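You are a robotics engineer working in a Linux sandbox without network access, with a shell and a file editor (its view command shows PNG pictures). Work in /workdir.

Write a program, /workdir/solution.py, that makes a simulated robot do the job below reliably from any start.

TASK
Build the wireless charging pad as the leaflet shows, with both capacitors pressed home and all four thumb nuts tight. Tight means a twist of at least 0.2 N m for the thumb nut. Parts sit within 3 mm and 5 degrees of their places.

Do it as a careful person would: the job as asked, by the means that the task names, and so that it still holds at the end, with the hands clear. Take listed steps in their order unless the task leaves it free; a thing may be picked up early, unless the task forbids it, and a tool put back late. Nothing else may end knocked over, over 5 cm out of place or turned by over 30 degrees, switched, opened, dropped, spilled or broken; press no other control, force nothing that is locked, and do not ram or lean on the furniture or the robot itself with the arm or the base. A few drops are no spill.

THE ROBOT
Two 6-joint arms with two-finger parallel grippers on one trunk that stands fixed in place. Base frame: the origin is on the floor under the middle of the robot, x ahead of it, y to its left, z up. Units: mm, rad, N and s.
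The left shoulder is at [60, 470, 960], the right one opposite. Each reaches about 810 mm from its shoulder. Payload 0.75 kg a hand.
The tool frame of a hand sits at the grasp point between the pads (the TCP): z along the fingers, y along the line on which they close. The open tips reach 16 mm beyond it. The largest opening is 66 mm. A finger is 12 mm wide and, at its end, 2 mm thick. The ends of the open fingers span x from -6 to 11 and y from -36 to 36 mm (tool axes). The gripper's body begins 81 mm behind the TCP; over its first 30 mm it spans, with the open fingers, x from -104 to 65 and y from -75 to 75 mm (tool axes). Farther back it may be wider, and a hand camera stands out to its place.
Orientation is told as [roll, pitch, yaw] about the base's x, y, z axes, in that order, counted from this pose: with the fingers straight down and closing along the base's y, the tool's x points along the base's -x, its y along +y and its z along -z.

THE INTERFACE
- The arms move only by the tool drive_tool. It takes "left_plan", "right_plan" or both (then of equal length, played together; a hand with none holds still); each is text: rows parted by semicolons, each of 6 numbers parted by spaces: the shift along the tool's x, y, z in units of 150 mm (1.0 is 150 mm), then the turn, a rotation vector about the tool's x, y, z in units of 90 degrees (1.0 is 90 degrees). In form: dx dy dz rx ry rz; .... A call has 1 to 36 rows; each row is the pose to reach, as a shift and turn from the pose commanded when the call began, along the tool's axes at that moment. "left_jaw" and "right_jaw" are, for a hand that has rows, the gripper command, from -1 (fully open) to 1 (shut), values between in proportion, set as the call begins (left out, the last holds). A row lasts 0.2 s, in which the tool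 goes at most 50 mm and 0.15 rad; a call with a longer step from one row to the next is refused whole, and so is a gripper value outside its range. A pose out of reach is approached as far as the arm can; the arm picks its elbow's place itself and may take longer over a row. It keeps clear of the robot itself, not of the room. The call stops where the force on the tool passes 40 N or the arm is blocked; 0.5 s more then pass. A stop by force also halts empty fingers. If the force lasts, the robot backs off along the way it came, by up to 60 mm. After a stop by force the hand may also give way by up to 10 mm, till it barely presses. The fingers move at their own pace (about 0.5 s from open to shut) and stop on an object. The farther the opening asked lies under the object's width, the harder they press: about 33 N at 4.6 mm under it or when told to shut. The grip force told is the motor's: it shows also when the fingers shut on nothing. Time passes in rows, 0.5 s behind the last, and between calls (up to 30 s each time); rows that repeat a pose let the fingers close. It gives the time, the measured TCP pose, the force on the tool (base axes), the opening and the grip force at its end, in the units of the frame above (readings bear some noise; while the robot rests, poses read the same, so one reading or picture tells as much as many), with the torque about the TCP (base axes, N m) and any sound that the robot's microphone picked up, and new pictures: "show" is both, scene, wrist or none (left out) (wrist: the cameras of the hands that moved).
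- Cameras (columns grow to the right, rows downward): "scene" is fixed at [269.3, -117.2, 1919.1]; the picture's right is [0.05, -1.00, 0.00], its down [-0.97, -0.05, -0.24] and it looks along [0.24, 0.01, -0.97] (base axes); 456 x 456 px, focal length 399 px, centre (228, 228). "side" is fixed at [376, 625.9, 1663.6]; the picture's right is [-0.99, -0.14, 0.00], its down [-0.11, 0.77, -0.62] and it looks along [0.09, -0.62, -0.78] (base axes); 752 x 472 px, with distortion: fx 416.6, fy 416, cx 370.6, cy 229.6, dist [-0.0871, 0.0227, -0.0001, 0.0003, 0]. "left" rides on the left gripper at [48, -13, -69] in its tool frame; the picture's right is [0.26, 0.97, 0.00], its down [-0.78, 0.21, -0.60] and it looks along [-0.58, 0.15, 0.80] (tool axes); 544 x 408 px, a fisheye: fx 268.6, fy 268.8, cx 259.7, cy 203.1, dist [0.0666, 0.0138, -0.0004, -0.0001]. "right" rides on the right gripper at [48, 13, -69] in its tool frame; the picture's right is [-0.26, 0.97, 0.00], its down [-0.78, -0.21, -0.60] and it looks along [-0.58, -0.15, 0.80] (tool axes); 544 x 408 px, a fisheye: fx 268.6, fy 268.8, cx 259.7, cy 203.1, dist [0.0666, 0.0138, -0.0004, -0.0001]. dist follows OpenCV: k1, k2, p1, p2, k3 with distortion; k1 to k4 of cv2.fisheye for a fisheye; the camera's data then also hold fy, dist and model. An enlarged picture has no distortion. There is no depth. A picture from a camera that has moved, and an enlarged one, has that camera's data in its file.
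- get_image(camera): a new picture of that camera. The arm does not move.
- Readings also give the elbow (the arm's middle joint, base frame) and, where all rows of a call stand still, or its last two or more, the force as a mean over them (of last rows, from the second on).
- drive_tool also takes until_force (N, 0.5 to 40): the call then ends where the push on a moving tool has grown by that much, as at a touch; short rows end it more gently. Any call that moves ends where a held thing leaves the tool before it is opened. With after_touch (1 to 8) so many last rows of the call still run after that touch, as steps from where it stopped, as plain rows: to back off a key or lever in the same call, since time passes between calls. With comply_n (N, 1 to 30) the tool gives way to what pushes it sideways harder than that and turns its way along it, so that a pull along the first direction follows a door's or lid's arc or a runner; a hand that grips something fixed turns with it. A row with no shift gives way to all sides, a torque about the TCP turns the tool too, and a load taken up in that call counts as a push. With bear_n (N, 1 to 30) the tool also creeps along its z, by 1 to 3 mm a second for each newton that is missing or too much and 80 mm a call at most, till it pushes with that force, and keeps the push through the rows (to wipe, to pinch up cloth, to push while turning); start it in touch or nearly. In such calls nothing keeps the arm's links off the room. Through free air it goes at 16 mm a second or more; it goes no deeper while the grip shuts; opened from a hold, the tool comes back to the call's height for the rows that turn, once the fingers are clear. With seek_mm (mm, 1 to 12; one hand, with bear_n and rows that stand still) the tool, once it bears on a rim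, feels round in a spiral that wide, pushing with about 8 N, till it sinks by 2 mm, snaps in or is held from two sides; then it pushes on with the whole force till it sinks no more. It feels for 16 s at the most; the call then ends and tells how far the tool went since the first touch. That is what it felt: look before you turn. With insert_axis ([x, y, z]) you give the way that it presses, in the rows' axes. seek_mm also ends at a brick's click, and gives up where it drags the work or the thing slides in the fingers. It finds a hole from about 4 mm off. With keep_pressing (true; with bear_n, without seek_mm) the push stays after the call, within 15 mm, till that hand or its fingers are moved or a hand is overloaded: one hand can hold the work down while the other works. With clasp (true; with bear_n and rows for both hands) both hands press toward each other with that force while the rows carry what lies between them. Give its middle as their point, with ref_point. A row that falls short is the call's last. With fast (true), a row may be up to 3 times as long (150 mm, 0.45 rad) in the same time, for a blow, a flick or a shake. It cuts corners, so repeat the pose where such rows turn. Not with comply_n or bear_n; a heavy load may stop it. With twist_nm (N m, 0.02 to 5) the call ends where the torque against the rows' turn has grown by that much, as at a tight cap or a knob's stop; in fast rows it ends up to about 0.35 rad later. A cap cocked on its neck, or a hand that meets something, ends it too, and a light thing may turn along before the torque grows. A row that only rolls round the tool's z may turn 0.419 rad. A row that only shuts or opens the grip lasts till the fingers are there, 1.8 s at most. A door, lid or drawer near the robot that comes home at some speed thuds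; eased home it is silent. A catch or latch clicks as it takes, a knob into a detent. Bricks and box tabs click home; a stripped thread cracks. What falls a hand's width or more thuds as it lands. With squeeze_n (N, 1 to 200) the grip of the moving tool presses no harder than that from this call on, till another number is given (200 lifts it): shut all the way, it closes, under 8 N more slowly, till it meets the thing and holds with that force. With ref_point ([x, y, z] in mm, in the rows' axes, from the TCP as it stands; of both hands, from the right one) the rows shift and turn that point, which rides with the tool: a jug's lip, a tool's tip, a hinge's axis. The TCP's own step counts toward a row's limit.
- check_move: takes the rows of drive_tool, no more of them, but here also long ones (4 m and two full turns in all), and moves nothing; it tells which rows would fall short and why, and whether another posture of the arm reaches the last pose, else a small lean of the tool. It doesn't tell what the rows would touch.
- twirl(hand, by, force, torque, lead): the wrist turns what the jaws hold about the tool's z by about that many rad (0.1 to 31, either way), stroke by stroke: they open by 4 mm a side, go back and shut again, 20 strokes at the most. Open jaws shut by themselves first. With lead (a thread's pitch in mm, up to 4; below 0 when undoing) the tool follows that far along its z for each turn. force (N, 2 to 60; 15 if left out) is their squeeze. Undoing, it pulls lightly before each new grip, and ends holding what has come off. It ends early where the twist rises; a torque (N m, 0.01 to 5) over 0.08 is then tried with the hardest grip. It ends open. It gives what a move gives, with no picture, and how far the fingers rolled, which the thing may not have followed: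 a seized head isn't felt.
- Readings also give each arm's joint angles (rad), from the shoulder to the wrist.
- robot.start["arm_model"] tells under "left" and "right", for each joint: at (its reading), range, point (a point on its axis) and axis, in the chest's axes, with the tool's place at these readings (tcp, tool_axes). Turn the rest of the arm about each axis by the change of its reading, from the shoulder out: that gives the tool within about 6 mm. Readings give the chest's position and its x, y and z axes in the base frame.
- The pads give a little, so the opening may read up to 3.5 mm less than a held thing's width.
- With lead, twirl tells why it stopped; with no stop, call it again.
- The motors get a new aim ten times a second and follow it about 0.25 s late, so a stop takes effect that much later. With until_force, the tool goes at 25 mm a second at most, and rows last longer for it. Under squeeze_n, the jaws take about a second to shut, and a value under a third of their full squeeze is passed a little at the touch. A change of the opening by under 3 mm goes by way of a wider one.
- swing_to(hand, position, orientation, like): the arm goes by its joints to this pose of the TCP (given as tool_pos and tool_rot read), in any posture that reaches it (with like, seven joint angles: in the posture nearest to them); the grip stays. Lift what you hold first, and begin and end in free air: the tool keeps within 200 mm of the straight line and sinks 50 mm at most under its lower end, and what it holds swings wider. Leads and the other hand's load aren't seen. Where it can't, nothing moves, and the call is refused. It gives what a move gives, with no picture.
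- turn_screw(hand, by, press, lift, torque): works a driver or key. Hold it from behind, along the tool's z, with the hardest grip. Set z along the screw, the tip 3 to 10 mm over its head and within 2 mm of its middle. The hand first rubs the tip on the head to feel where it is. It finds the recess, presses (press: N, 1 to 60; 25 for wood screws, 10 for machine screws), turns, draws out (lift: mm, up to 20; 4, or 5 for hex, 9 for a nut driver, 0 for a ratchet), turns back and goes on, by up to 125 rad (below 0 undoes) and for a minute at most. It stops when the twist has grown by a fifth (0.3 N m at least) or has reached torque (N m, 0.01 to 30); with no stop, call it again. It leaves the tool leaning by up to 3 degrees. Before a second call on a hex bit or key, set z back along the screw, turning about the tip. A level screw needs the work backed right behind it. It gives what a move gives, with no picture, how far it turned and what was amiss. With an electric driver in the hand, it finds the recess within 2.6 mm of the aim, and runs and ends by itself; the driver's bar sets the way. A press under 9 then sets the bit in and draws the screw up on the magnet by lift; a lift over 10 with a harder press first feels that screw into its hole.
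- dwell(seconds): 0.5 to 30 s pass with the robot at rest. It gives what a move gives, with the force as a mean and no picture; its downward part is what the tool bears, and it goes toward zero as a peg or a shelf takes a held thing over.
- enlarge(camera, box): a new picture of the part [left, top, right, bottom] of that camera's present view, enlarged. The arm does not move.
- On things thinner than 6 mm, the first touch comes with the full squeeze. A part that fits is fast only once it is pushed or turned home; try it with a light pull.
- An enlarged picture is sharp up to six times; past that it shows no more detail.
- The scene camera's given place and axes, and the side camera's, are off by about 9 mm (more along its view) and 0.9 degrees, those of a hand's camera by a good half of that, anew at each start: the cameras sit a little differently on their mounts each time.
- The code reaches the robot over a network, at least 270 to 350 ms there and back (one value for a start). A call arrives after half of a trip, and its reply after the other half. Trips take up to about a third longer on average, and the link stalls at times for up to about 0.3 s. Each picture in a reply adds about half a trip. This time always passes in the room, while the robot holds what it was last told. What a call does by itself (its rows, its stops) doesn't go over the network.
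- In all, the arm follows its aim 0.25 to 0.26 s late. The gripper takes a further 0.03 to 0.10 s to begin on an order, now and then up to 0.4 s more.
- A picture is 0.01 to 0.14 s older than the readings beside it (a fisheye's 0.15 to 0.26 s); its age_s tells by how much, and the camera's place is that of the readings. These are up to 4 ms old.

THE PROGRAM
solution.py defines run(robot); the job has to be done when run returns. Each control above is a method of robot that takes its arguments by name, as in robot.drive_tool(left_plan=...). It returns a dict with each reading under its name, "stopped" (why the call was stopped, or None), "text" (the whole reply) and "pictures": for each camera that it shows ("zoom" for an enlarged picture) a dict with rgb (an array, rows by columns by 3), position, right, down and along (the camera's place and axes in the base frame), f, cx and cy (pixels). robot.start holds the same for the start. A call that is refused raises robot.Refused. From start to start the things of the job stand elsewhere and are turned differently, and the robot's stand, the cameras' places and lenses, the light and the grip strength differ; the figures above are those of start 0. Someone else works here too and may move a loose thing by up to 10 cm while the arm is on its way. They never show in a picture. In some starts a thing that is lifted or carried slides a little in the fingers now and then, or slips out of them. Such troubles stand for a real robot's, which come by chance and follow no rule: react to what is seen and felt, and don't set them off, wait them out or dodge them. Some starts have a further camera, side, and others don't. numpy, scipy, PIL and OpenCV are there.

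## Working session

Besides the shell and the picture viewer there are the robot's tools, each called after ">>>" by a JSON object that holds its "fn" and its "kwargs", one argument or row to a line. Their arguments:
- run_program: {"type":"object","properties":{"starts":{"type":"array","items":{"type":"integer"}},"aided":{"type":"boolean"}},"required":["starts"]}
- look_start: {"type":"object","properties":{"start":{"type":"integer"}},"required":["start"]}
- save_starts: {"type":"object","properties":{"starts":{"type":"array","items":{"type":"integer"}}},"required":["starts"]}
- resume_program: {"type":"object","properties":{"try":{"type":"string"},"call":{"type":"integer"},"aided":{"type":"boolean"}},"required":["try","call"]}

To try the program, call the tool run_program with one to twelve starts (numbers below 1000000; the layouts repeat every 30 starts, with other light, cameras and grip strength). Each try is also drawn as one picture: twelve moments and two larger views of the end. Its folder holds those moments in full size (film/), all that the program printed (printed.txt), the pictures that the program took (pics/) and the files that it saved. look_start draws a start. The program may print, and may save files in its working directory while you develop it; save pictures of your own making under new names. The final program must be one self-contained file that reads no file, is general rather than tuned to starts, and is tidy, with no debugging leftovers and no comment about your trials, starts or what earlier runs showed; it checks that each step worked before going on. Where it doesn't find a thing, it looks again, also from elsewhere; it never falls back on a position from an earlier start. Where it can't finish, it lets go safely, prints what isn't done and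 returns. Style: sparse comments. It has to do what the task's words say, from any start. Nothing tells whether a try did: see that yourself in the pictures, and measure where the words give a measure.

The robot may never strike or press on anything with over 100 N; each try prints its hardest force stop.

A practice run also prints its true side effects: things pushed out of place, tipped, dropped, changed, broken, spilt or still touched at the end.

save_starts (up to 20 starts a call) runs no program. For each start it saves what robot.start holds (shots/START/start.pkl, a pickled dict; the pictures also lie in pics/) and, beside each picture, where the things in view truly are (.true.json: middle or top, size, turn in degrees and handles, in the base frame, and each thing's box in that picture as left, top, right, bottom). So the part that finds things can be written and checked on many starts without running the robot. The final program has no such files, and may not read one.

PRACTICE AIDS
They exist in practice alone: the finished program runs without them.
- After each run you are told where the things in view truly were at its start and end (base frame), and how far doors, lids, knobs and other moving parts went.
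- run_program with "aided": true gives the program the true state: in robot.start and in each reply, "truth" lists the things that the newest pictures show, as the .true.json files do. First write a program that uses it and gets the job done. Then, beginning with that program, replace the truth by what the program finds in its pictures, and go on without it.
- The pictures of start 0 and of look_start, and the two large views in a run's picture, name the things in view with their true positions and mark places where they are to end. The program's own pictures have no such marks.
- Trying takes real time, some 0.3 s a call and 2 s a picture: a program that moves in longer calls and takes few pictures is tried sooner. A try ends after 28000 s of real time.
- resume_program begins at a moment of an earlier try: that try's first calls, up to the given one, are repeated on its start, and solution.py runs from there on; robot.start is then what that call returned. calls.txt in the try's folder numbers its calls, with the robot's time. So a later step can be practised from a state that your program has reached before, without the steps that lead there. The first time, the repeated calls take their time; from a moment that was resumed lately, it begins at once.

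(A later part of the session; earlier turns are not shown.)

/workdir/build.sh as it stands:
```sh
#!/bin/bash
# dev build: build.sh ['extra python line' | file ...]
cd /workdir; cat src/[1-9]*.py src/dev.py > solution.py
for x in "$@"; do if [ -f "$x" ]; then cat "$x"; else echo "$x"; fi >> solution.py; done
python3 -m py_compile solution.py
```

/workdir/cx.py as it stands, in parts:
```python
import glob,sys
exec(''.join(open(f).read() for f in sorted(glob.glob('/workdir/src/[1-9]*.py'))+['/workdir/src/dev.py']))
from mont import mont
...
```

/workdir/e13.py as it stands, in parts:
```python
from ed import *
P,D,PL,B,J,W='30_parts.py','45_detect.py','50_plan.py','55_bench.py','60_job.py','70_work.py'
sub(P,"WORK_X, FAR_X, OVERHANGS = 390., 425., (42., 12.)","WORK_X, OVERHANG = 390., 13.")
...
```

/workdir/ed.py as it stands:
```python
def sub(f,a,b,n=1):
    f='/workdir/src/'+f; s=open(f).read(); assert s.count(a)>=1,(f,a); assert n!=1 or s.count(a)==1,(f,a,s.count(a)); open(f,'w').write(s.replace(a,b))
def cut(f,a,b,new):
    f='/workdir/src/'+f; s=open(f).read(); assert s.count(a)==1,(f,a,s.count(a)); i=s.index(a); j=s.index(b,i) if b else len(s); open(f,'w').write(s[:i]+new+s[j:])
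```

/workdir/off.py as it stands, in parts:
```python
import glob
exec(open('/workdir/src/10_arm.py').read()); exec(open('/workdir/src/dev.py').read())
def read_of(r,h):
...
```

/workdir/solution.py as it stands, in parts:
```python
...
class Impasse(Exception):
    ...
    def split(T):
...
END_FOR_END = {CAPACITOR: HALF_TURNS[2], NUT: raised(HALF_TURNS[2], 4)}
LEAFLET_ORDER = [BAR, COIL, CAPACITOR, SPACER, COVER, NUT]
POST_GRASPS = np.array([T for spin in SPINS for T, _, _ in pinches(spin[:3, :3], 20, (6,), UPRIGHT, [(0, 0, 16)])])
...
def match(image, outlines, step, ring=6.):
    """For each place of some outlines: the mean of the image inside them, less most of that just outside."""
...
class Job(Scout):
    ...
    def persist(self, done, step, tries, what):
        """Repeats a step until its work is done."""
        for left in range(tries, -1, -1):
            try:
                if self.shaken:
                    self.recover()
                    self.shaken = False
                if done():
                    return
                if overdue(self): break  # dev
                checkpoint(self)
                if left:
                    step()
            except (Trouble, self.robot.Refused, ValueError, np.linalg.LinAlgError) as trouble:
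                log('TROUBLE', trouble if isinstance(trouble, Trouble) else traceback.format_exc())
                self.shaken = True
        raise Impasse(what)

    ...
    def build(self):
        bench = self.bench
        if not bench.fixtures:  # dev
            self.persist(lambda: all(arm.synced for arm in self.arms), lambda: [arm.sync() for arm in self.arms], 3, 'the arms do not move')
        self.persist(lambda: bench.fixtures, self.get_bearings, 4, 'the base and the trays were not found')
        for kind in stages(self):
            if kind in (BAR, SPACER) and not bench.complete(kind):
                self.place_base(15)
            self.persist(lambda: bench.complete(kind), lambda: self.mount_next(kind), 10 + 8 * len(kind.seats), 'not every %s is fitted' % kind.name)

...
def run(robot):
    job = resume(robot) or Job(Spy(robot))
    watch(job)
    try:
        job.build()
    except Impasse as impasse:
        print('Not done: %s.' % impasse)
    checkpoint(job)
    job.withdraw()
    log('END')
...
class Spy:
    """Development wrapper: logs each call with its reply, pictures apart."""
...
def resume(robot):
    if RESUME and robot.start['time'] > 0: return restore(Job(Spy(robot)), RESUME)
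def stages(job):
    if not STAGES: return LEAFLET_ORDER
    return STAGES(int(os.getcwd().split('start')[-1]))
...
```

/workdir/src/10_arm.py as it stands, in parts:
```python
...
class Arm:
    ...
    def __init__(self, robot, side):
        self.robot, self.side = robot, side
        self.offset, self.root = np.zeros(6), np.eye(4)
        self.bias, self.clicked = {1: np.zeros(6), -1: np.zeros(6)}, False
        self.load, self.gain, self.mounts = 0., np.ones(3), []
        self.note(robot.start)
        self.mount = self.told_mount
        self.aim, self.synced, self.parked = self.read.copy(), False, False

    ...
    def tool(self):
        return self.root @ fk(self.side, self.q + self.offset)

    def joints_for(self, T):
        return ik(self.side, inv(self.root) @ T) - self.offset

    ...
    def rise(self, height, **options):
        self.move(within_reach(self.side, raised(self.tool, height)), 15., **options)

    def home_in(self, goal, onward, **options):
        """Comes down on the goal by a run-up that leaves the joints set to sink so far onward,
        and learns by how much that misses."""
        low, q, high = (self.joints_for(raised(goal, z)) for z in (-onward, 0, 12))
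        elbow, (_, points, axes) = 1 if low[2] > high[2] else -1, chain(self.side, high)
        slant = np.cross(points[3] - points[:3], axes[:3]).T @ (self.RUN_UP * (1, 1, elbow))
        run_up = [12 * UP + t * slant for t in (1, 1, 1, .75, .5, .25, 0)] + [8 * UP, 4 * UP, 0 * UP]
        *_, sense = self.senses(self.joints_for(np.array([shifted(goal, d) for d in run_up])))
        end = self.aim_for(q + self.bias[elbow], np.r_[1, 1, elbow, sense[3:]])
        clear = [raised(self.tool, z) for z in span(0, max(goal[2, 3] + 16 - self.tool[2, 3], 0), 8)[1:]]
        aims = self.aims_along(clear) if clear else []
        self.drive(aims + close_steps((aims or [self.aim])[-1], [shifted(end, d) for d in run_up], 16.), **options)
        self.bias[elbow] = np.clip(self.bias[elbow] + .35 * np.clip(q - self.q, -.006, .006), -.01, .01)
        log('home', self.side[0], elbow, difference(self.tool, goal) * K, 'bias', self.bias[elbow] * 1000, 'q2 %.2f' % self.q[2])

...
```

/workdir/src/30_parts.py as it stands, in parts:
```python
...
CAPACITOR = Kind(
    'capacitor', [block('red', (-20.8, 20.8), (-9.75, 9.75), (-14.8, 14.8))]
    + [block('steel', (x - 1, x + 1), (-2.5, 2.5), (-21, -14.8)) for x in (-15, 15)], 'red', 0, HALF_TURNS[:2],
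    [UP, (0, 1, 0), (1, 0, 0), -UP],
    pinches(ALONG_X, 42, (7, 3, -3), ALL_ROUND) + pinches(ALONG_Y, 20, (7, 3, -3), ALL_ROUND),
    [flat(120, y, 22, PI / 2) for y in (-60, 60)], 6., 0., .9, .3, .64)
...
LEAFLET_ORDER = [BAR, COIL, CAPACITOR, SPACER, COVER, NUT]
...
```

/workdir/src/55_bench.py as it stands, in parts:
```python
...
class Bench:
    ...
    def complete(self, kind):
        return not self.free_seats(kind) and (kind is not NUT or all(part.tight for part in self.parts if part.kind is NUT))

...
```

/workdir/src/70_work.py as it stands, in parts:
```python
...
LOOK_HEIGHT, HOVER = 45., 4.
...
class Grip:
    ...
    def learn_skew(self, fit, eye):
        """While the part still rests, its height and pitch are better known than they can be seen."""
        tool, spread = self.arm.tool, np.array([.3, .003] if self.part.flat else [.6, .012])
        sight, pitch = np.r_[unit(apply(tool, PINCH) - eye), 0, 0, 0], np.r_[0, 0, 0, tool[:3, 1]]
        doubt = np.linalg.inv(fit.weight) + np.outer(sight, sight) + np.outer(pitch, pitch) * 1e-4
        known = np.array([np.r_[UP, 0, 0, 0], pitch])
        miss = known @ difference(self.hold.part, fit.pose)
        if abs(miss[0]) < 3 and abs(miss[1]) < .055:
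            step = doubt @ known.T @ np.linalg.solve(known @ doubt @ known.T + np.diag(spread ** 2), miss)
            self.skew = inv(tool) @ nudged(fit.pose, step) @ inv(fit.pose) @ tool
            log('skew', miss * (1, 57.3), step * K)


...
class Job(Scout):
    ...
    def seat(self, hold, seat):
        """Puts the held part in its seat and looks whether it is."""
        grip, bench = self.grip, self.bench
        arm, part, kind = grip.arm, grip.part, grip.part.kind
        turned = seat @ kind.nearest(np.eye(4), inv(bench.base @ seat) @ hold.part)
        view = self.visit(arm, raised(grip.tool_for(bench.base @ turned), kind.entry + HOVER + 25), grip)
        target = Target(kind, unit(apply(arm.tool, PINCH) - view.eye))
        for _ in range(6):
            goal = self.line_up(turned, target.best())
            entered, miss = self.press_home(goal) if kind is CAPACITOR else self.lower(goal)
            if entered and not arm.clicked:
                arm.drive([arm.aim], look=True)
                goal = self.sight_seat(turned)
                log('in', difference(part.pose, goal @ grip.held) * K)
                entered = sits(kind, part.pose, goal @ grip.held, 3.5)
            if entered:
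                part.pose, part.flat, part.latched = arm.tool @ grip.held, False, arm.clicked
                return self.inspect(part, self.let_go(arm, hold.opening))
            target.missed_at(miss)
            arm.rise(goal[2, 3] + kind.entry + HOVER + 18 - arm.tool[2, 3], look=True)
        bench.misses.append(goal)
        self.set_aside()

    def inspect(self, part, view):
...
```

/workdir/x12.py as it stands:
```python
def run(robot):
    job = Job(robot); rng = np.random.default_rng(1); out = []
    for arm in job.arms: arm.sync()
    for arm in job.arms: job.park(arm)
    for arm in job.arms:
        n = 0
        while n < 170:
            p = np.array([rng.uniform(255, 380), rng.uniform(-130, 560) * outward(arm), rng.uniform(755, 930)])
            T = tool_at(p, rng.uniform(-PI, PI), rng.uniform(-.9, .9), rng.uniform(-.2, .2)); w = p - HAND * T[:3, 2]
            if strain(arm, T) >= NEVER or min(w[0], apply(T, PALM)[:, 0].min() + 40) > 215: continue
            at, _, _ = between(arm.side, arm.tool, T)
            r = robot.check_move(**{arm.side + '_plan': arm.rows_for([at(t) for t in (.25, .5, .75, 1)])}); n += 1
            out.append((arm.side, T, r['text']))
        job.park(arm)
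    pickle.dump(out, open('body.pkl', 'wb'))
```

```bash
cd /workdir && cat > e99.py <<'EOF'
from ed import *
sub('70_work.py', "if abs(miss[0]) < 3 and abs(miss[1]) < .055:", "if abs(miss[0]) < 3 and abs(miss[1]) < (.11 if self.part.flat and self.part.kind is not CAPACITOR else .055):")
sub('10_arm.py', "        self.bias[elbow] = np.clip(self.bias[elbow] + .35 * np.clip(q - self.q, -.006, .006), -.01, .01)\n",
 "        if q[2] > .5:\n            self.bias[elbow] = np.clip(self.bias[elbow] + .35 * np.clip(q - self.q, -.006, .006), -.018, .018)\n")
sub('10_arm.py', "{1: np.zeros(6), -1: np.zeros(6)}", "{1: np.zeros(6), -1: np.array([0, 0, .005, 0, 0, 0])}")
sub('70_work.py', """            arm.rise(goal[2, 3] + kind.entry + HOVER + 18 - arm.tool[2, 3], look=True)
""", """            arm.rise(goal[2, 3] + kind.entry + HOVER + 18 - arm.tool[2, 3], look=True)
            if arm.joints_for(goal)[2] < .48:
                break
""")
EOF
PYTHONPATH=. python3 e99.py && ./build.sh 'CAP = 2900' && python3 lint.py | grep -v "unused local"; cat lint.py; cat src/35_relief.py src/40_find.py src/45_detect.py
```

```text
never used: ['LAST', '_', 'load_log', 'persistent_id', 'persistent_load', 'pic_of', 'run', 't0', 'tag']
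unknown attrs: ['__dict__']
import ast,sys,builtins,symtable,collections
src=open(sys.argv[1] if len(sys.argv)>1 else 'solution.py').read(); tree=ast.parse(src); top=symtable.symtable(src,'s','exec')
G={s.get_name() for s in top.get_symbols() if s.is_assigned() or s.is_imported() or s.is_namespace()}|set(dir(builtins))
def walk(t):
    for s in t.get_symbols():
        if s.is_global() and s.is_referenced() and s.get_name() not in G: print('undefined',t.get_name(),s.get_name())
        if t.get_type()=='function' and s.is_local() and not s.is_referenced() and not s.get_name().startswith(('_','.')) and s.get_name()!='self' and not any(s.get_name() in [x.get_name() for x in c.get_symbols() if x.is_free()] for c in t.get_children()): print('unused local',t.get_name(),s.get_name())
    for c in t.get_children(): walk(c)
walk(top)
used=collections.Counter([n.id for n in ast.walk(tree) if isinstance(n,ast.Name) and isinstance(n.ctx,ast.Load)]+[n.attr for n in ast.walk(tree) if isinstance(n,ast.Attribute) and isinstance(n.ctx,ast.Load)])
defs=[n.name for n in ast.walk(tree) if isinstance(n,(ast.FunctionDef,ast.ClassDef))]+[n.attr for n in ast.walk(tree) if isinstance(n,ast.Attribute) and isinstance(n.ctx,ast.Store)]+[s.get_name() for s in top.get_symbols() if s.is_assigned()]
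print('never used:',sorted({d for d in defs if not used[d] and not d.startswith('__')}))
own={n.attr for n in ast.walk(tree) if isinstance(n,ast.Attribute) and isinstance(n.value,ast.Name) and n.value.id in('self','arm','bench','grip','part','kind','hold','fit','view','nut','job','target')}
print('unknown attrs:',sorted(own-set(defs)-{t.id for n in ast.walk(tree) if isinstance(n,ast.Assign) for t in n.targets if isinstance(t,ast.Name)}))


# ---------------------------------------------------------------- heights

def round_kernel(radius):
    return np.uint8(np.hypot(*np.meshgrid(*[steps_to(radius, 1)] * 2)) <= radius + .3)


class Relief:
    """The height of everything on the bench, on a grid of 1 mm."""

    def __init__(self, centre):
        self.centre, self.origin = np.round(centre[:2]), np.array([150, np.round(centre[1]) - 720])
        self.height = np.full((int(centre[0]) + 250, 1440), BENCH - 100, np.float32)
        self.grown = {}

    def plus(self, shapes):
        relief = copy.copy(self)
        relief.height, relief.grown = self.height.copy(), {}
        for shape, T in shapes:
            for (_, rings), (normals, offsets) in zip(shape.solids, shape.planes):
                cells = self.cells(apply(T, rings).reshape(-1, 3))
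                (i0, j0), (i1, j1) = np.min(cells, 1), np.max(cells, 1) + 1
                x, y = np.arange(i0, i1)[:, None] + self.origin[0] - T[0, 3], np.arange(j0, j1) + self.origin[1] - T[1, 3]
                top, bottom = np.inf, -np.inf
                for (a, b, c), offset in zip(normals @ T[:3, :3].T, offsets):
                    z = (offset + .3 * np.hypot(a, b) - a * x - b * y) / (c if abs(c) > 1e-4 else 1e-4) + T[2, 3]
                    top, bottom = (np.minimum(top, z), bottom) if c > -1e-4 else (top, np.maximum(bottom, z))
                window = relief.height[i0:i1, j0:j1]
                window[:] = np.where(top > np.maximum(bottom, window), top, window)
        return relief

    def cells(self, points):
        return tuple(np.clip((points[..., k] - self.origin[k] + .5).astype(np.int32), 0, self.height.shape[k] - 1) for k in (0, 1))

    def under(self, points, margin=0):
        """The greatest height within the margin of each point."""
        if margin not in self.grown:
            self.grown[margin] = cv2.dilate(self.height, round_kernel(margin)) if margin else self.height
        return self.grown[margin][self.cells(points)]

    def floor(self, points):
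        """The height with all that is thin left out."""
        if 'floor' not in self.grown:
            self.grown['floor'] = np.maximum(cv2.morphologyEx(self.height, cv2.MORPH_OPEN, np.ones((27, 27))), BENCH)
        return self.grown['floor'][self.cells(points)]

    def room(self, points):
        """How far the surface stays level round each point."""
        if 'room' not in self.grown:
            level = (cv2.morphologyEx(self.height, cv2.MORPH_GRADIENT, np.ones((3, 3))) < .3) & (self.height > BENCH - 1)
            self.grown['room'] = cv2.distanceTransform(np.uint8(level), cv2.DIST_L2, 5)
        return self.grown['room'][self.cells(points)]

    def clearance(self, poses, cloud, margin):
        """For each pose of a cloud of points: how far it could sink."""
        out = np.zeros(len(poses))
        for k in range(0, len(poses), 400):
            some = np.float32(poses[k:k + 400])
            points = np.float32(cloud) @ some[:, :3, :3].transpose(0, 2, 1) + some[:, None, :3, 3]
            out[k:k + 400] = (points[..., 2] - self.under(points, margin)).min(1)
        return out


# ---------------------------------------------------------------- finding the base, and learning each arm's errors from it

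def level_grid(centre, half, z, step):
    half = np.broadcast_to(half, 2)
    x, y = np.meshgrid(centre[0] + steps_to(half[0], step), centre[1] + steps_to(half[1], step))
    return np.dstack([x, y, np.full(x.shape, z)])


def find_base(view, centre, spread, yaws):
    """Looks for the pattern of black brackets round the given place."""
    step, half = 2., 70
    points = level_grid(centre, spread + half * step, BENCH + PLATE + 3, step)
    colours, seen = view.colours(points)
    grey = colours.mean(2) + 10
    dark = (np.clip((.85 - grey / cv2.morphologyEx(grey, cv2.MORPH_CLOSE, np.ones((11, 11)))) / .3, 0, 1) * seen).astype(np.float32)
    dark = (cv2.GaussianBlur(dark, (0, 0), 1.2) - cv2.GaussianBlur(dark, (0, 0), 5)) * seen
    found = []
    for scale, yaw in itertools.product((.92, .96, 1, 1.04, 1.08), yaws):
        pattern = np.zeros((2 * half + 1,) * 2, np.uint8)
        for look, rings in BASE.solids:
            if look == 'black':
                corners = (rings[0] @ rot_z(yaw).T)[:, :2] * scale / step + half
                cv2.fillConvexPoly(pattern, np.round(corners * 8).astype(np.int32), 255, cv2.LINE_AA, 3)
        _, score, _, (i, j) = cv2.minMaxLoc(cv2.matchTemplate(dark, np.float32(pattern / pattern.sum()), cv2.TM_CCORR))
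        hub = view.eye + (points[j + half, i + half] - view.eye) / scale
        found.append((score, pose(hub - UP * 3, rot_z(yaw))))
    found.sort(key=lambda v: -v[0])
    guesses = []
    for _, T in found[:60]:
        if len(guesses) < 2 or all(abs(wrap(yaw_of(T) - yaw_of(other))) > .4 for other in guesses):
            guesses.append(T)
    fits = [Fit([view], BASE, T, belief(40, 40, 40, .3, .3, .3), 10.) for T in guesses[:7]]
    best = max(fits, key=lambda fit: fit.support)
    return best if best.support > .6 and best.count > 250 else None


def find_fingers(arm, pictures):
    """Where the open fingers truly are, in the tool's frame as the camera's told place has it."""
    shape, views = fingers(66.), [View(picture, arm.told_mount) for picture in pictures]
    guesses = [pose(d) for d in grid(steps_to(16, 1.6), steps_to(12, 1.5), steps_to(16, 4))]
    scores = sum(Outline(view, shape, np.eye(4), 100).scores(guesses, 3.) for view in views[:2])
    return Fit(views, shape, np.eye(4), belief(6, 6, 6, .006, .006, .006), 7., guesses[scores.argmax()])


def calibrate(arms, sightings, places):
    """Fits joint offsets, shoulders and camera mounts to sightings of shapes that stand level. Returns their places."""
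    n = 15 * len(arms)
    spreads = np.r_[np.tile(np.r_[[.05] * 6, 3, 3, 2, np.ones(6)], len(arms)), 3, .006, .006, np.tile([50, 50, .2], len(places))]
    doubts = {arm: np.linalg.cholesky(np.linalg.inv(arm.fingers.weight) + np.diag([.2, .2, .2, .002, .002, .002]) ** 2) for arm in arms}

    def settings(x):
        trunk = nudged(pose((450, 0, BENCH)), np.r_[0, 0, x[n:n + 3], 0]) @ pose((-450, 0, -BENCH))
        values = {arm: (v[:6], shifted(trunk, v[6:9]), inv(nudged(arm.fingers.pose, doubts[arm] @ v[9:])) @ arm.told_mount)
                  for arm, v in zip(arms, x[:n].reshape(-1, 15))}
        return values, {shape: flat(*T[:2, 3] + v[:2], T[2, 3], yaw_of(T) + v[2])
                        for (shape, T), v in zip(places.items(), x[n + 3:].reshape(-1, 3))}

    seen = []
    for arm, view, shape, fit in sightings:
        doubt = np.linalg.inv(fit.weight) + np.diag([.25, .25, .25, .001, .001, .001]) ** 2 * (1 if shape is BASE else 4)
        seen.append((arm, view.joints, view.camera, shape, fit.pose, np.linalg.inv(np.linalg.cholesky(doubt))))

    def residuals(x):
        values, where = settings(x)
        out = []
        for arm, q, camera, shape, T, weight in seen:
            offset, root, mount = values[arm]
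            miss = weight @ difference(camera @ inv(root @ fk(arm.side, q + offset) @ mount) @ where[shape], T)
            out.append(miss / (1 + miss @ miss / 60) ** .25)
        return np.r_[np.concatenate(out), x / spreads]

    values, where = settings(least_squares(residuals, np.zeros(len(spreads)), x_scale=spreads, method='lm', ftol=1e-4).x)
    for arm in arms:
        arm.offset, arm.root, arm.mount = values[arm]
    return where


def white_balance(views, base):
    """The gains that make the grey plate grey."""
    found = []
    for view in views:
        colours, seen = view.colours(apply(base, level_grid((20, 0), (100, 80), 0, 4)))
        found.append(colours[seen & (colours.min(2) > 60) & (colours.max(2) < 235)])
    cast = np.median(np.log(np.vstack(found) / np.vstack(found).mean(1, keepdims=True)), 0)
    return views[0].gain * np.exp(-cast)


# ---------------------------------------------------------------- finding the trays and the parts

HUES = {'mat': (-.165, -.085), 'tray': (-.105, .075), 'grey': (0, -.02), 'red': (.9, -.06), 'gold': (.25, -.92),
        'copper': (.45, -.32), 'pink': (.22, .03), 'beige': (.07, -.28)}


def share_of(hue, tones):
    """How surely each tone is of that hue and of no other."""
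    odds = {}
    for name, (a, b) in HUES.items():
        spread = .045 + .18 * np.hypot(a, b)
        odds[name] = (1 + ((tones[..., 1] - a) ** 2 + (tones[..., 2] - b) ** 2) / (8 * spread ** 2)) ** -6
    return odds[hue] / sum(odds.values())


def worth(view, points):
    """A view counts for more the nearer it is and the steeper it looks down."""
    sight = view.eye - points
    return np.maximum(sight[..., 2], 0) ** 3 / (sight ** 2).sum(-1) ** 2.5 * 1e5


def evidence(views, points, hue, shade=0):
    """How far the views agree on the hue at a grid of points; with a shade, also on its being lighter or darker than round about."""
    total, weights = np.zeros(points.shape[:2]), np.zeros(points.shape[:2])
    for view in views:
        rows, columns = np.nonzero(view.inside(view.project(points[::6, ::6])) & (worth(view, points[::6, ::6]) > .04))
        if len(rows):
            window = np.s_[max(6 * rows.min() - 6, 0):6 * rows.max() + 7, max(6 * columns.min() - 6, 0):6 * columns.max() + 7]
            colours, seen = view.colours(points[window])
            tones = tone(colours)
            share, weight = share_of(hue, tones), seen * worth(view, points[window])
            if shade:
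                about = cv2.medianBlur(np.uint8(tones[..., 0] * 40), 31) / 40
                share *= np.clip(.5 + shade * (tones[..., 0] - about) / .3, 0, 1)
            total[window] += share * weight
            weights[window] += weight
    return np.float32(total / (weights + .02))


def match(image, outlines, step, ring=6.):
    """For each place of some outlines: the mean of the image inside them, less most of that just outside."""
    half = int((np.abs(np.vstack(outlines)).max() + ring) / step) + 2
    inside = np.zeros((2 * half + 1,) * 2, np.uint8)
    for outline in outlines:
        cv2.fillConvexPoly(inside, cv2.convexHull(np.int32(np.round((outline / step + half) * 8))), 1, cv2.LINE_8, 3)
    outside = cv2.dilate(inside, round_kernel(int(ring / step))) - inside
    return cv2.filter2D(image, -1, np.float32(inside / inside.sum() - .7 * outside / outside.sum()), borderType=cv2.BORDER_CONSTANT)


def find_fixtures(views, near):
    """The places of the two trays and of the bench."""
    points = level_grid(near, (330, 600), BENCH + 6, 4.)
    blue, found = evidence(views, points, 'tray'), []
    outlines = [tray.solids[0][1][0, :, :2] for tray in TRAYS]
    for yaw in steps_to(15, 1) * DEG:
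        _, score, _, (i, j) = cv2.minMaxLoc(match(blue, [outline @ rot_z(yaw)[:2, :2].T for outline in outlines], 4., 16.))
        found.append((score, flat(*points[j, i, :2], BENCH, yaw)))
    middle, places = max(found, key=lambda v: v[0])[1], {}
    bare, views = views, [view.among([(TABLE, middle)]) for view in views]
    for tray, outline in zip(TRAYS, outlines):
        centre, found = outline.mean(0), []
        for yaw in yaw_of(middle) + steps_to(12, 1.5) * DEG:
            scores = match(blue, [(outline - centre) @ rot_z(yaw)[:2, :2].T], 4., 16.)
            scores[np.linalg.norm(points - apply(middle, np.r_[centre, 0]), axis=2) > 110] = 0
            _, score, _, (i, j) = cv2.minMaxLoc(scores)
            found.append((score, flat(*points[j, i, :2], BENCH, yaw) @ flat(*-centre, 0)))
        guess = max(found, key=lambda v: v[0])[1]
        fits = [Fit(views, tray, guess, belief(30, 30, .3, .001, .001, .08), reach) for reach in (7., 14.)]
        fit = max(fits, key=lambda fit: fit.support)
        if fit.support < .3:
            raise Trouble('a tray was not found')
        places[tray] = fit.pose
    middle = mean_pose(list(places.values()))
    views = [view.among(list(places.items()) + [(FLOOR, middle), (BACKDROP, middle)]) for view in bare]
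    edge = Fit(views, TABLE, middle, belief(15, .1, .1, .0001, .0001, .02), 10.)
    return {TABLE: edge.pose if edge.support > .15 else middle, FLOOR: middle, **places}


def best_views(views, point, count=3):
    seeing = [view for view in views if view.inside(view.project(point), 15)]
    return sorted(seeing, key=lambda view: -worth(view, point))[:count]


def tidy(kind, T):
    """A round part's turn about its own axis can't be seen: it is taken as the one that has its y level."""
    if not kind.round:
        return T
    if abs(T[2, 2]) > .99:
        return T @ flat(0, 0, 0, -yaw_of(T) * np.sign(T[2, 2]))
    y = unit(np.cross(T[:3, 2], UP))
    return pose(T[:3, 3], np.c_[np.cross(y, T[:3, 2]), y, T[:3, 2]])


def levelled(kind, T, relief):
    """The pose in which the part lies flat on what is under it, if there is such a one close by."""
    ups = np.vstack([kind.rests @ turn[:3, :3] for turn in kind.turns])
    up = ups[(ups @ T[2, :3]).argmax()]
    axis = T[:3, :3] @ up
    if axis[2] < np.cos(12 * DEG):
        return None
    T = pose(T[:3, 3], rot_exp(unit(np.cross(axis, UP)) * np.arccos(min(axis[2], 1))) @ T[:3, :3])
    corners = apply(T, kind.shape.corners)
    feet = corners[corners[:, 2] < corners[:, 2].min() + .5]
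    ground = relief.under(feet.mean(0) + np.linspace(0, .9, 12)[:, None, None] * (feet - feet.mean(0)))
    drops = np.array([np.median(ground), ground.max()]) - feet[:, 2].min()
    drop = drops[np.abs(drops).argmin()]
    return raised(T, drop) if abs(drop) < 4.5 else None


def print_and_legs(views, T):
    """Above 0 where the capacitor's print and legs are seen where T has them, below 0 where at the other end."""
    total = 0.
    for view, (side, turn) in itertools.product(views, ((1, np.eye(4)), (-1, HALF_TURNS[2]))):
        P = T @ turn
        sight = view.eye - apply(P, 14.8 * UP)
        facing, weight = P[:3, 2] @ unit(sight), side * min(250 / norm(sight), 1.5)
        if facing > .2:
            face = apply(P, level_grid((0, 0), (11, 6), 14.8, .75))
            colours, seen = view.among([(ROUND_THE_LEGS, P @ HALF_TURNS[2])]).colours(face, .5)
            red, green = np.log(colours[..., 0] + 12.), np.log(colours[..., 1] + 12.)
            redness = np.clip((red - green)[[0, -1]].mean(0), .3, 1)
            pale = np.clip((green[6:11].mean(0) - green[[0, -1]].mean(0)) / redness, -.3, 1.5)[seen.all(0)]
            total += weight * facing * np.clip((pale / facing - .25).sum() / seen.shape[1], -.25, .25)
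        for x in (-15, 15) if abs(facing) < .6 else ():
            points = apply(P, grid(x + np.array([-4., 0, 4]), [0], (-17.5, -18.5, -19.5)).reshape(3, 3, 3))
            colours, seen = view.among([(CAPACITOR_BODY, P)]).colours(points, 3.)
            left, middle, right = tone(colours).mean(1) * (1, 2, 2)
            contrast = min(norm(middle - left), norm(middle - right), norm(middle - (left + right) / 2), .4)
            total += weight * seen.all() * .2 * (contrast - .07)
    return total


def right_way_round(kind, views, T):
    """Above 0 where the part's two ends are seen as T has them. A nut has more edges to find with its collar on top,
    but only from close by."""
    if kind is NUT:
        own, other = (Fit(views, kind.shape, P, belief(1.5, 1.5, 1.5, .03, .03, .03), 3., doubtful=True) for P in (T, T @ END_FOR_END[NUT]))
        close = sum(len(outline) for outline in own.outlines if outline.shaded) / max(own.count, 1)
        return own.support - other.support - .15 * close * T[2, 2]
    return print_and_legs(views, T) if kind is CAPACITOR else 0.


def credible(kind, fit, views, least):
    return fit.support > least and right_way_round(kind, views, fit.pose) > -.03


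def sits(kind, T, place, within=2.):
    """Whether a part in that pose is in its place, as far as it slides freely."""
    miss = difference(T, kind.nearest(place, T))
    within, askew = (3.5, .12) if kind is CAPACITOR else (within, .1 if kind.round else .055)
    return norm(miss[:2]) < within and miss[2] < kind.stop + 1.8 and norm(miss[3:]) < askew


def sunk(kind, T, relief):
    """How deep the part would lie in what is under it."""
    points = apply(T, kind.shape.points[::3])
    return np.max(np.min([relief.under(points + d) for d in grid((-2, 2), (-2, 2), [0])], 0) - points[:, 2])


def fit_loose(views, kind, guesses, relief, reach=6.):
    """The best of the fits from some guesses, laid flat where that suits the views as well."""
    fits = sorted((Fit(views, kind.shape, T, belief(6, 6, 4, .25, .25, .3), reach, doubtful=True) for T in guesses),
                  key=lambda fit: -fit.support)
    best = None
    for fit in [fit for fit in fits[:3] if fit.support >= fits[0].support - .2]:
        fit.flat, level = False, levelled(kind, tidy(kind, fit.pose), relief)
        if level is not None:
            other = Fit(views, kind.shape, level, belief(5, 5, .3, .004, .004, .3), 3., doubtful=True)
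            other.flat, other.support = True, other.support + .1
            fit = other if other.support > fit.support else fit
        if fit.count < 30 or sunk(kind, fit.pose, relief) > 4:
            fit.support = 0.
        fit.merit = fit.support + .1 * (abs(fit.pose[2, 2]) > .95)
        best = fit if best is None or fit.merit > best.merit else best
    best.pose = tidy(kind, best.pose)
    return best


def fit_part(views, kind, guesses, relief, reach=6.):
    """As fit_loose, and with the part the right way round."""
    fit = fit_loose(views, kind, guesses, relief, reach)
    if kind in END_FOR_END and fit.merit > .3:
        both = [fit, fit_loose(views, kind, [fit.pose @ END_FOR_END[kind]], relief, 3.)]
        fit = max(both, key=lambda fit: fit.support + 2 * right_way_round(kind, views, fit.pose))
    return fit


def tumbled(views, centre):
    """Poses, at any slant, in which a capacitor's body touches the planes that graze its red patch in each view."""
    normals, offsets = [], []
    for view in views:
        count, patches = cv2.connectedComponents(np.uint8(share_of('red', tone(view.rgb * view.gain)) > .6))
        hits = cv2.remap(np.float32(patches), np.float32(view.project(level_grid(centre, 10, centre[2], 2))), None, cv2.INTER_NEAREST)
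        if hits.any():
            pixels = np.argwhere(patches == np.bincount(np.int32(hits[hits > 0])).argmax())[:, ::-1]
            rays, sight = view.rays(pixels), unit(centre - view.eye)
            for angle in np.arange(16) * PI / 8:
                out = rot_exp(sight * angle) @ unit(np.cross(sight, view.camera[:3, 0]))
                slopes = (rays @ out) / (rays @ sight)
                if view.inside(pixels[slopes.argmax()]):
                    normals.append(unit(out - slopes.max() * sight))
                    offsets.append(normals[-1] @ view.eye)
    if len(normals) < 12:
        return []
    normals, turns = np.array(normals), Rotation.random(6000, random_state=0).as_matrix()
    gaps = np.array(offsets) - normals @ centre - np.abs(normals @ turns) @ CAPACITOR_BODY.corners.max(0)
    shifts = gaps @ normals @ np.linalg.inv(normals.T @ normals + .01 * np.eye(3))
    misfit, found = np.minimum(np.abs(gaps - shifts @ normals.T), 4).sum(1), []
    for k in np.argsort(misfit)[:30]:
        if len(found) < 3 and all(np.abs(np.diag(turns[k].T @ T[:3, :3])).min() < .92 for T in found):
            found.append(pose(centre + shifts[k], turns[k]))
    return found


def find_parts(views, kind, count, centre, half, relief, keep_out, known):
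    """Up to so many fits of parts of a kind in an area, other than the known ones, the best first."""
    step = 4. if kind is COIL else 2.
    points = level_grid(centre, half, 0., step)
    floor, allowed = relief.floor(points), (relief.under(points, 4) > BENCH - 1) & (keep_out.under(points, 5) < BENCH)
    body, trials, images = kind.shape.solids[0][1].reshape(-1, 3), [], {}
    for up in kind.rests:
        height = 21 if kind is COVER else 39 if kind is SPACER and up[2] else 9
        if height not in images:
            images[height] = evidence(views, points + (floor + height)[..., None] * UP, kind.hue, kind.shade) * allowed
        yaws = [0.] if kind is COIL or (kind.round and up[2]) else np.arange(0, 180, 10) * DEG
        poses = [flat(0, 0, 0, yaw) @ kind.lying(up) for yaw in yaws]
        scores = np.array([match(images[height], [apply(T, body)[:, :2]], step) for T in poses])
        trials.append((poses, scores.max(0), scores.argmax(0)))
    points[..., 2] = floor
    score, fits = np.max([trial[1] for trial in trials], 0), []
    for _ in range(2 * count + 10):
        peak = np.unravel_index(score.argmax(), score.shape)
        if score[peak] < .2 or sum(fit.merit > .8 + score[peak] for fit in fits) >= count:
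            break
        distance = np.linalg.norm(points[..., :2] - points[peak][:2], axis=2)
        near = [view.among((kind.shape, fit.pose) for fit in fits) for view in best_views(views, points[peak] + 15 * UP)]
        guesses = []
        for poses, scores, which in trials:
            at = np.unravel_index(np.where(distance < 12, scores, -1).argmax(), score.shape)
            guesses += alternatives(near, kind, shifted(poses[which[at]], points[at]), relief)
        if kind is CAPACITOR:
            guesses += tumbled(near, points[peak] + 16 * UP)
        fit = fit_part(near, kind, guesses, relief)
        fit.merit += score[peak]
        score[distance < 12] = 0
        if fit.support > .45 and all(norm(fit.pose[:3, 3] - other.pose[:3, 3]) > 11 for other in fits + known):
            fits.append(fit)
            corners = apply(fit.pose, body)[:, :2] - points[0, 0, :2]
            covered = cv2.fillConvexPoly(np.zeros(score.shape, np.uint8), cv2.convexHull(np.int32(corners / step + .5)), 1)
            score[cv2.dilate(covered, round_kernel(2)) > 0] = 0
    return sorted(fits, key=lambda fit: -fit.merit)[:count]


def alternatives(views, kind, T, relief):
    """Guesses at a part's pose, given where its outline lies."""
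    if kind is COIL:
        turned = [T @ flat(0, 0, 0, yaw) for yaw in np.arange(0, 360, 3) * DEG]
        tab = np.array([apply(other, grid((80, 88, 102), (-24, -5, 0, 5, 24), [3])) for other in turned])
        beige = sum(share_of('beige', tone(view.sample(view.project(tab)))).mean(1) for view in views)
        return [turned[ndimage.uniform_filter1d(beige, 3, mode='wrap').argmax()]] if views else [T]
    if kind is COVER:
        return [T, raised(T, relief.under(apply(T, level_grid((0, 0), 80, 0, 4))).max() - T[2, 3])]
    return [T]
```

```bash
cd /workdir && cat > final.py <<'EOF'
"""Builds the final single file from src/, without the development lines.  usage: final.py [out]"""
import glob, re, sys
text = ''.join(open(f).read() for f in sorted(glob.glob('src/[1-9]*.py')))
def once(a, b):
    global text
    assert text.count(a) == 1, (a, text.count(a))
    text = text.replace(a, b)
once("        if not bench.fixtures:  # dev\n    ", "")
once("stages(self)", "LEAFLET_ORDER")
once("resume(robot) or Job(Spy(robot))", "Job(robot)")
text = text.replace(" as trouble:", ":")
lines = [l for l in text.split('\n') if not re.match(r'\s*(log|snap|checkpoint|watch)\(', l) and not l.endswith('# dev')]
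out = sys.argv[1] if len(sys.argv) > 1 else 'solution.py'
open(out, 'w').write('\n'.join(lines).rstrip('\n') + '\n')
compile(open(out).read(), out, 'exec')
print(out, len(lines), 'lines; longest', max(map(len, lines)))
EOF
python3 final.py fin.py && python3 lint.py fin.py; grep -n "#" fin.py | grep -v "# ------"; awk 'length>150' fin.py | wc -l; tail -70 fin.py
```

```text
fin.py 2205 lines; longest 150
unused local way at
unused local aims_along push
unused local home_in slant
unused local home_in end
unused local rod x
unused local rod y
unused local rod a
unused local rod grow
unused local placed T
unused local search line
unused local fingers width
unused local fingers wedge
unused local fingers knuckle
unused local fingers root
unused local pinches closing
unused local pinches width
unused local pinches depths
unused local pinches centres
unused local find_fingers arm
unused local settings trunk
unused local find_fixtures guess
unused local sunk relief
unused local tumbled count
unused local finger_points spacing
unused local finger_points z
unused local both_sides points
unused local both_sides opening
unused local parking_places prices
unused local loose kind
unused local free_seats taken
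unused local shapes without
unused local lane_to goal
unused local lane_to plate
unused local work_place front
unused local work_place near
unused local in_the_way margin
unused local in_the_way relief
unused local look_round arm
unused local seen_in_seat guess
unused local slide_base room
never used: ['_', 'run']
unknown attrs: []
375:# Colour as the cameras show it, and how much its brightness varies.
1228:# The jaws' gap on each side of a part, the margin kept round them, and what it costs to work so tightly.
1466:            # Held by its ends it can tip between the pads, and latch askew; the camera shows that only from above.
0
        height = fit.pose[2, 3] - seat[2, 3] if fit.support > .5 else nut.height
        nut.height += min(.2 * (height - nut.height), .1) * (fit.support > .6)
        return base, height

    def clinch(self, nut, arm, poses):
        """Turns the nut with the hardest grip, on past where the twist has risen, so that the jaws slip. Gives the poses gone through."""
        self.close_on(arm, NUT_WIDTH)
        twists, high, k = [0.], [], 0
        while k < len(poses) - 1 and not nut.tight:
            ahead = poses[k + 1:k + (2 if max(twists[-2:]) > .17 else 3)]
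            arm.follow(ahead)
            k += len(ahead)
            twists.append(np.dot(arm.reply[arm.side + '_moment'], arm.tool[:3, 2]) / arm.tool[2, 2])
            high += [k] * int(twists[-1] > .22)
            nut.tight = len(high) > 2 and k > high[0] + 5
        return poses[:k + 1]

    def tighten(self, nut):
        """Runs a nut down with a light grip, stroke by stroke, and clinches it."""
        arm, stroke = self.bench.best_stroke(self.arms, nut)
        pace, opening = 2 if stroke[0][2, 2] < -.99 else 1, NUT_WIDTH + 14
        over = raised(self.bench.base @ stroke[0], LOOK_HEIGHT)
        base, _ = self.sight_nut(nut, self.visit(arm, over, jaw=66.))
        self.reach_for(arm, base @ stroke[0], opening)
        for _ in range(4 + 8 * STEPS_A_TURN // len(stroke)):
            poses = [raised(T, -2 * PITCH * k / STEPS_A_TURN) for k, T in enumerate(base @ stroke)]
            if nut.height > .5:
                poses = poses[:int((nut.height - .25) / PITCH * STEPS_A_TURN)]
                nut.height -= PITCH * (len(poses) - 1) / STEPS_A_TURN
                arm.follow(poses[:1] * 3 + poses[::pace] + poses[-1:], jaw=NUT_WIDTH - 2.6, fast=True)
            else:
                poses, nut.height = self.clinch(nut, arm, poses), 0.
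            if nut.tight:
                break
            arm.follow(poses[-1:] * 2 + poses[::-1 - pace] + poses[:1], jaw=opening, fast=True, look=True)
            base, _ = self.sight_nut(nut, view_from(arm))
        clinched, nut.tight = nut.tight, False
        _, height = self.sight_nut(nut, self.let_go(arm, opening))
        nut.tight = clinched and (height < 1.5 or self.sight_nut(nut, self.visit(arm, over))[1] < 1.5)

    def build(self):
        bench = self.bench
        self.persist(lambda: all(arm.synced for arm in self.arms), lambda: [arm.sync() for arm in self.arms], 3, 'the arms do not move')
        self.persist(lambda: bench.fixtures, self.get_bearings, 4, 'the base and the trays were not found')
        for kind in LEAFLET_ORDER:
            if kind in (BAR, SPACER) and not bench.complete(kind):
                self.place_base()
            self.persist(lambda: bench.complete(kind), lambda: self.mount_next(kind), 10 + 8 * len(kind.seats), 'not every %s is fitted' % kind.name)

    def withdraw(self):
        """Leaves the hands empty and clear of the work."""
        for _ in range(3):
            try:
                if self.shaken:
                    self.recover()
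                for arm in self.arms:
                    self.park(arm)
                return
            except (Trouble, self.robot.Refused):
                self.shaken, self.bench.lost = True, False
        print('Not done: the hands could not be withdrawn.')


def run(robot):
    job = Job(robot)
    try:
        job.build()
    except Impasse as impasse:
        print('Not done: %s.' % impasse)
    job.withdraw()
```

```bash
cd /workdir && cat > e100.py <<'EOF'
from ed import *
sub('70_work.py', """        print('Not done: %s.' % impasse)
""", """        left = [kind.name for kind in LEAFLET_ORDER if not job.bench.complete(kind)]
        print('Not done, as %s. Still to fit: %s.' % (impasse, ', '.join(left)))
""")
sub('70_work.py', "'not every %s is fitted' % kind.name", "'a %s would not go in' % kind.name")
EOF
PYTHONPATH=. python3 e100.py && ./build.sh 'CAP = 2900' && python3 lint.py | grep -v "unused local"
```

```text
never used: ['LAST', '_', 'load_log', 'persistent_id', 'persistent_load', 'pic_of', 'run', 't0', 'tag']
unknown attrs: ['__dict__']
```

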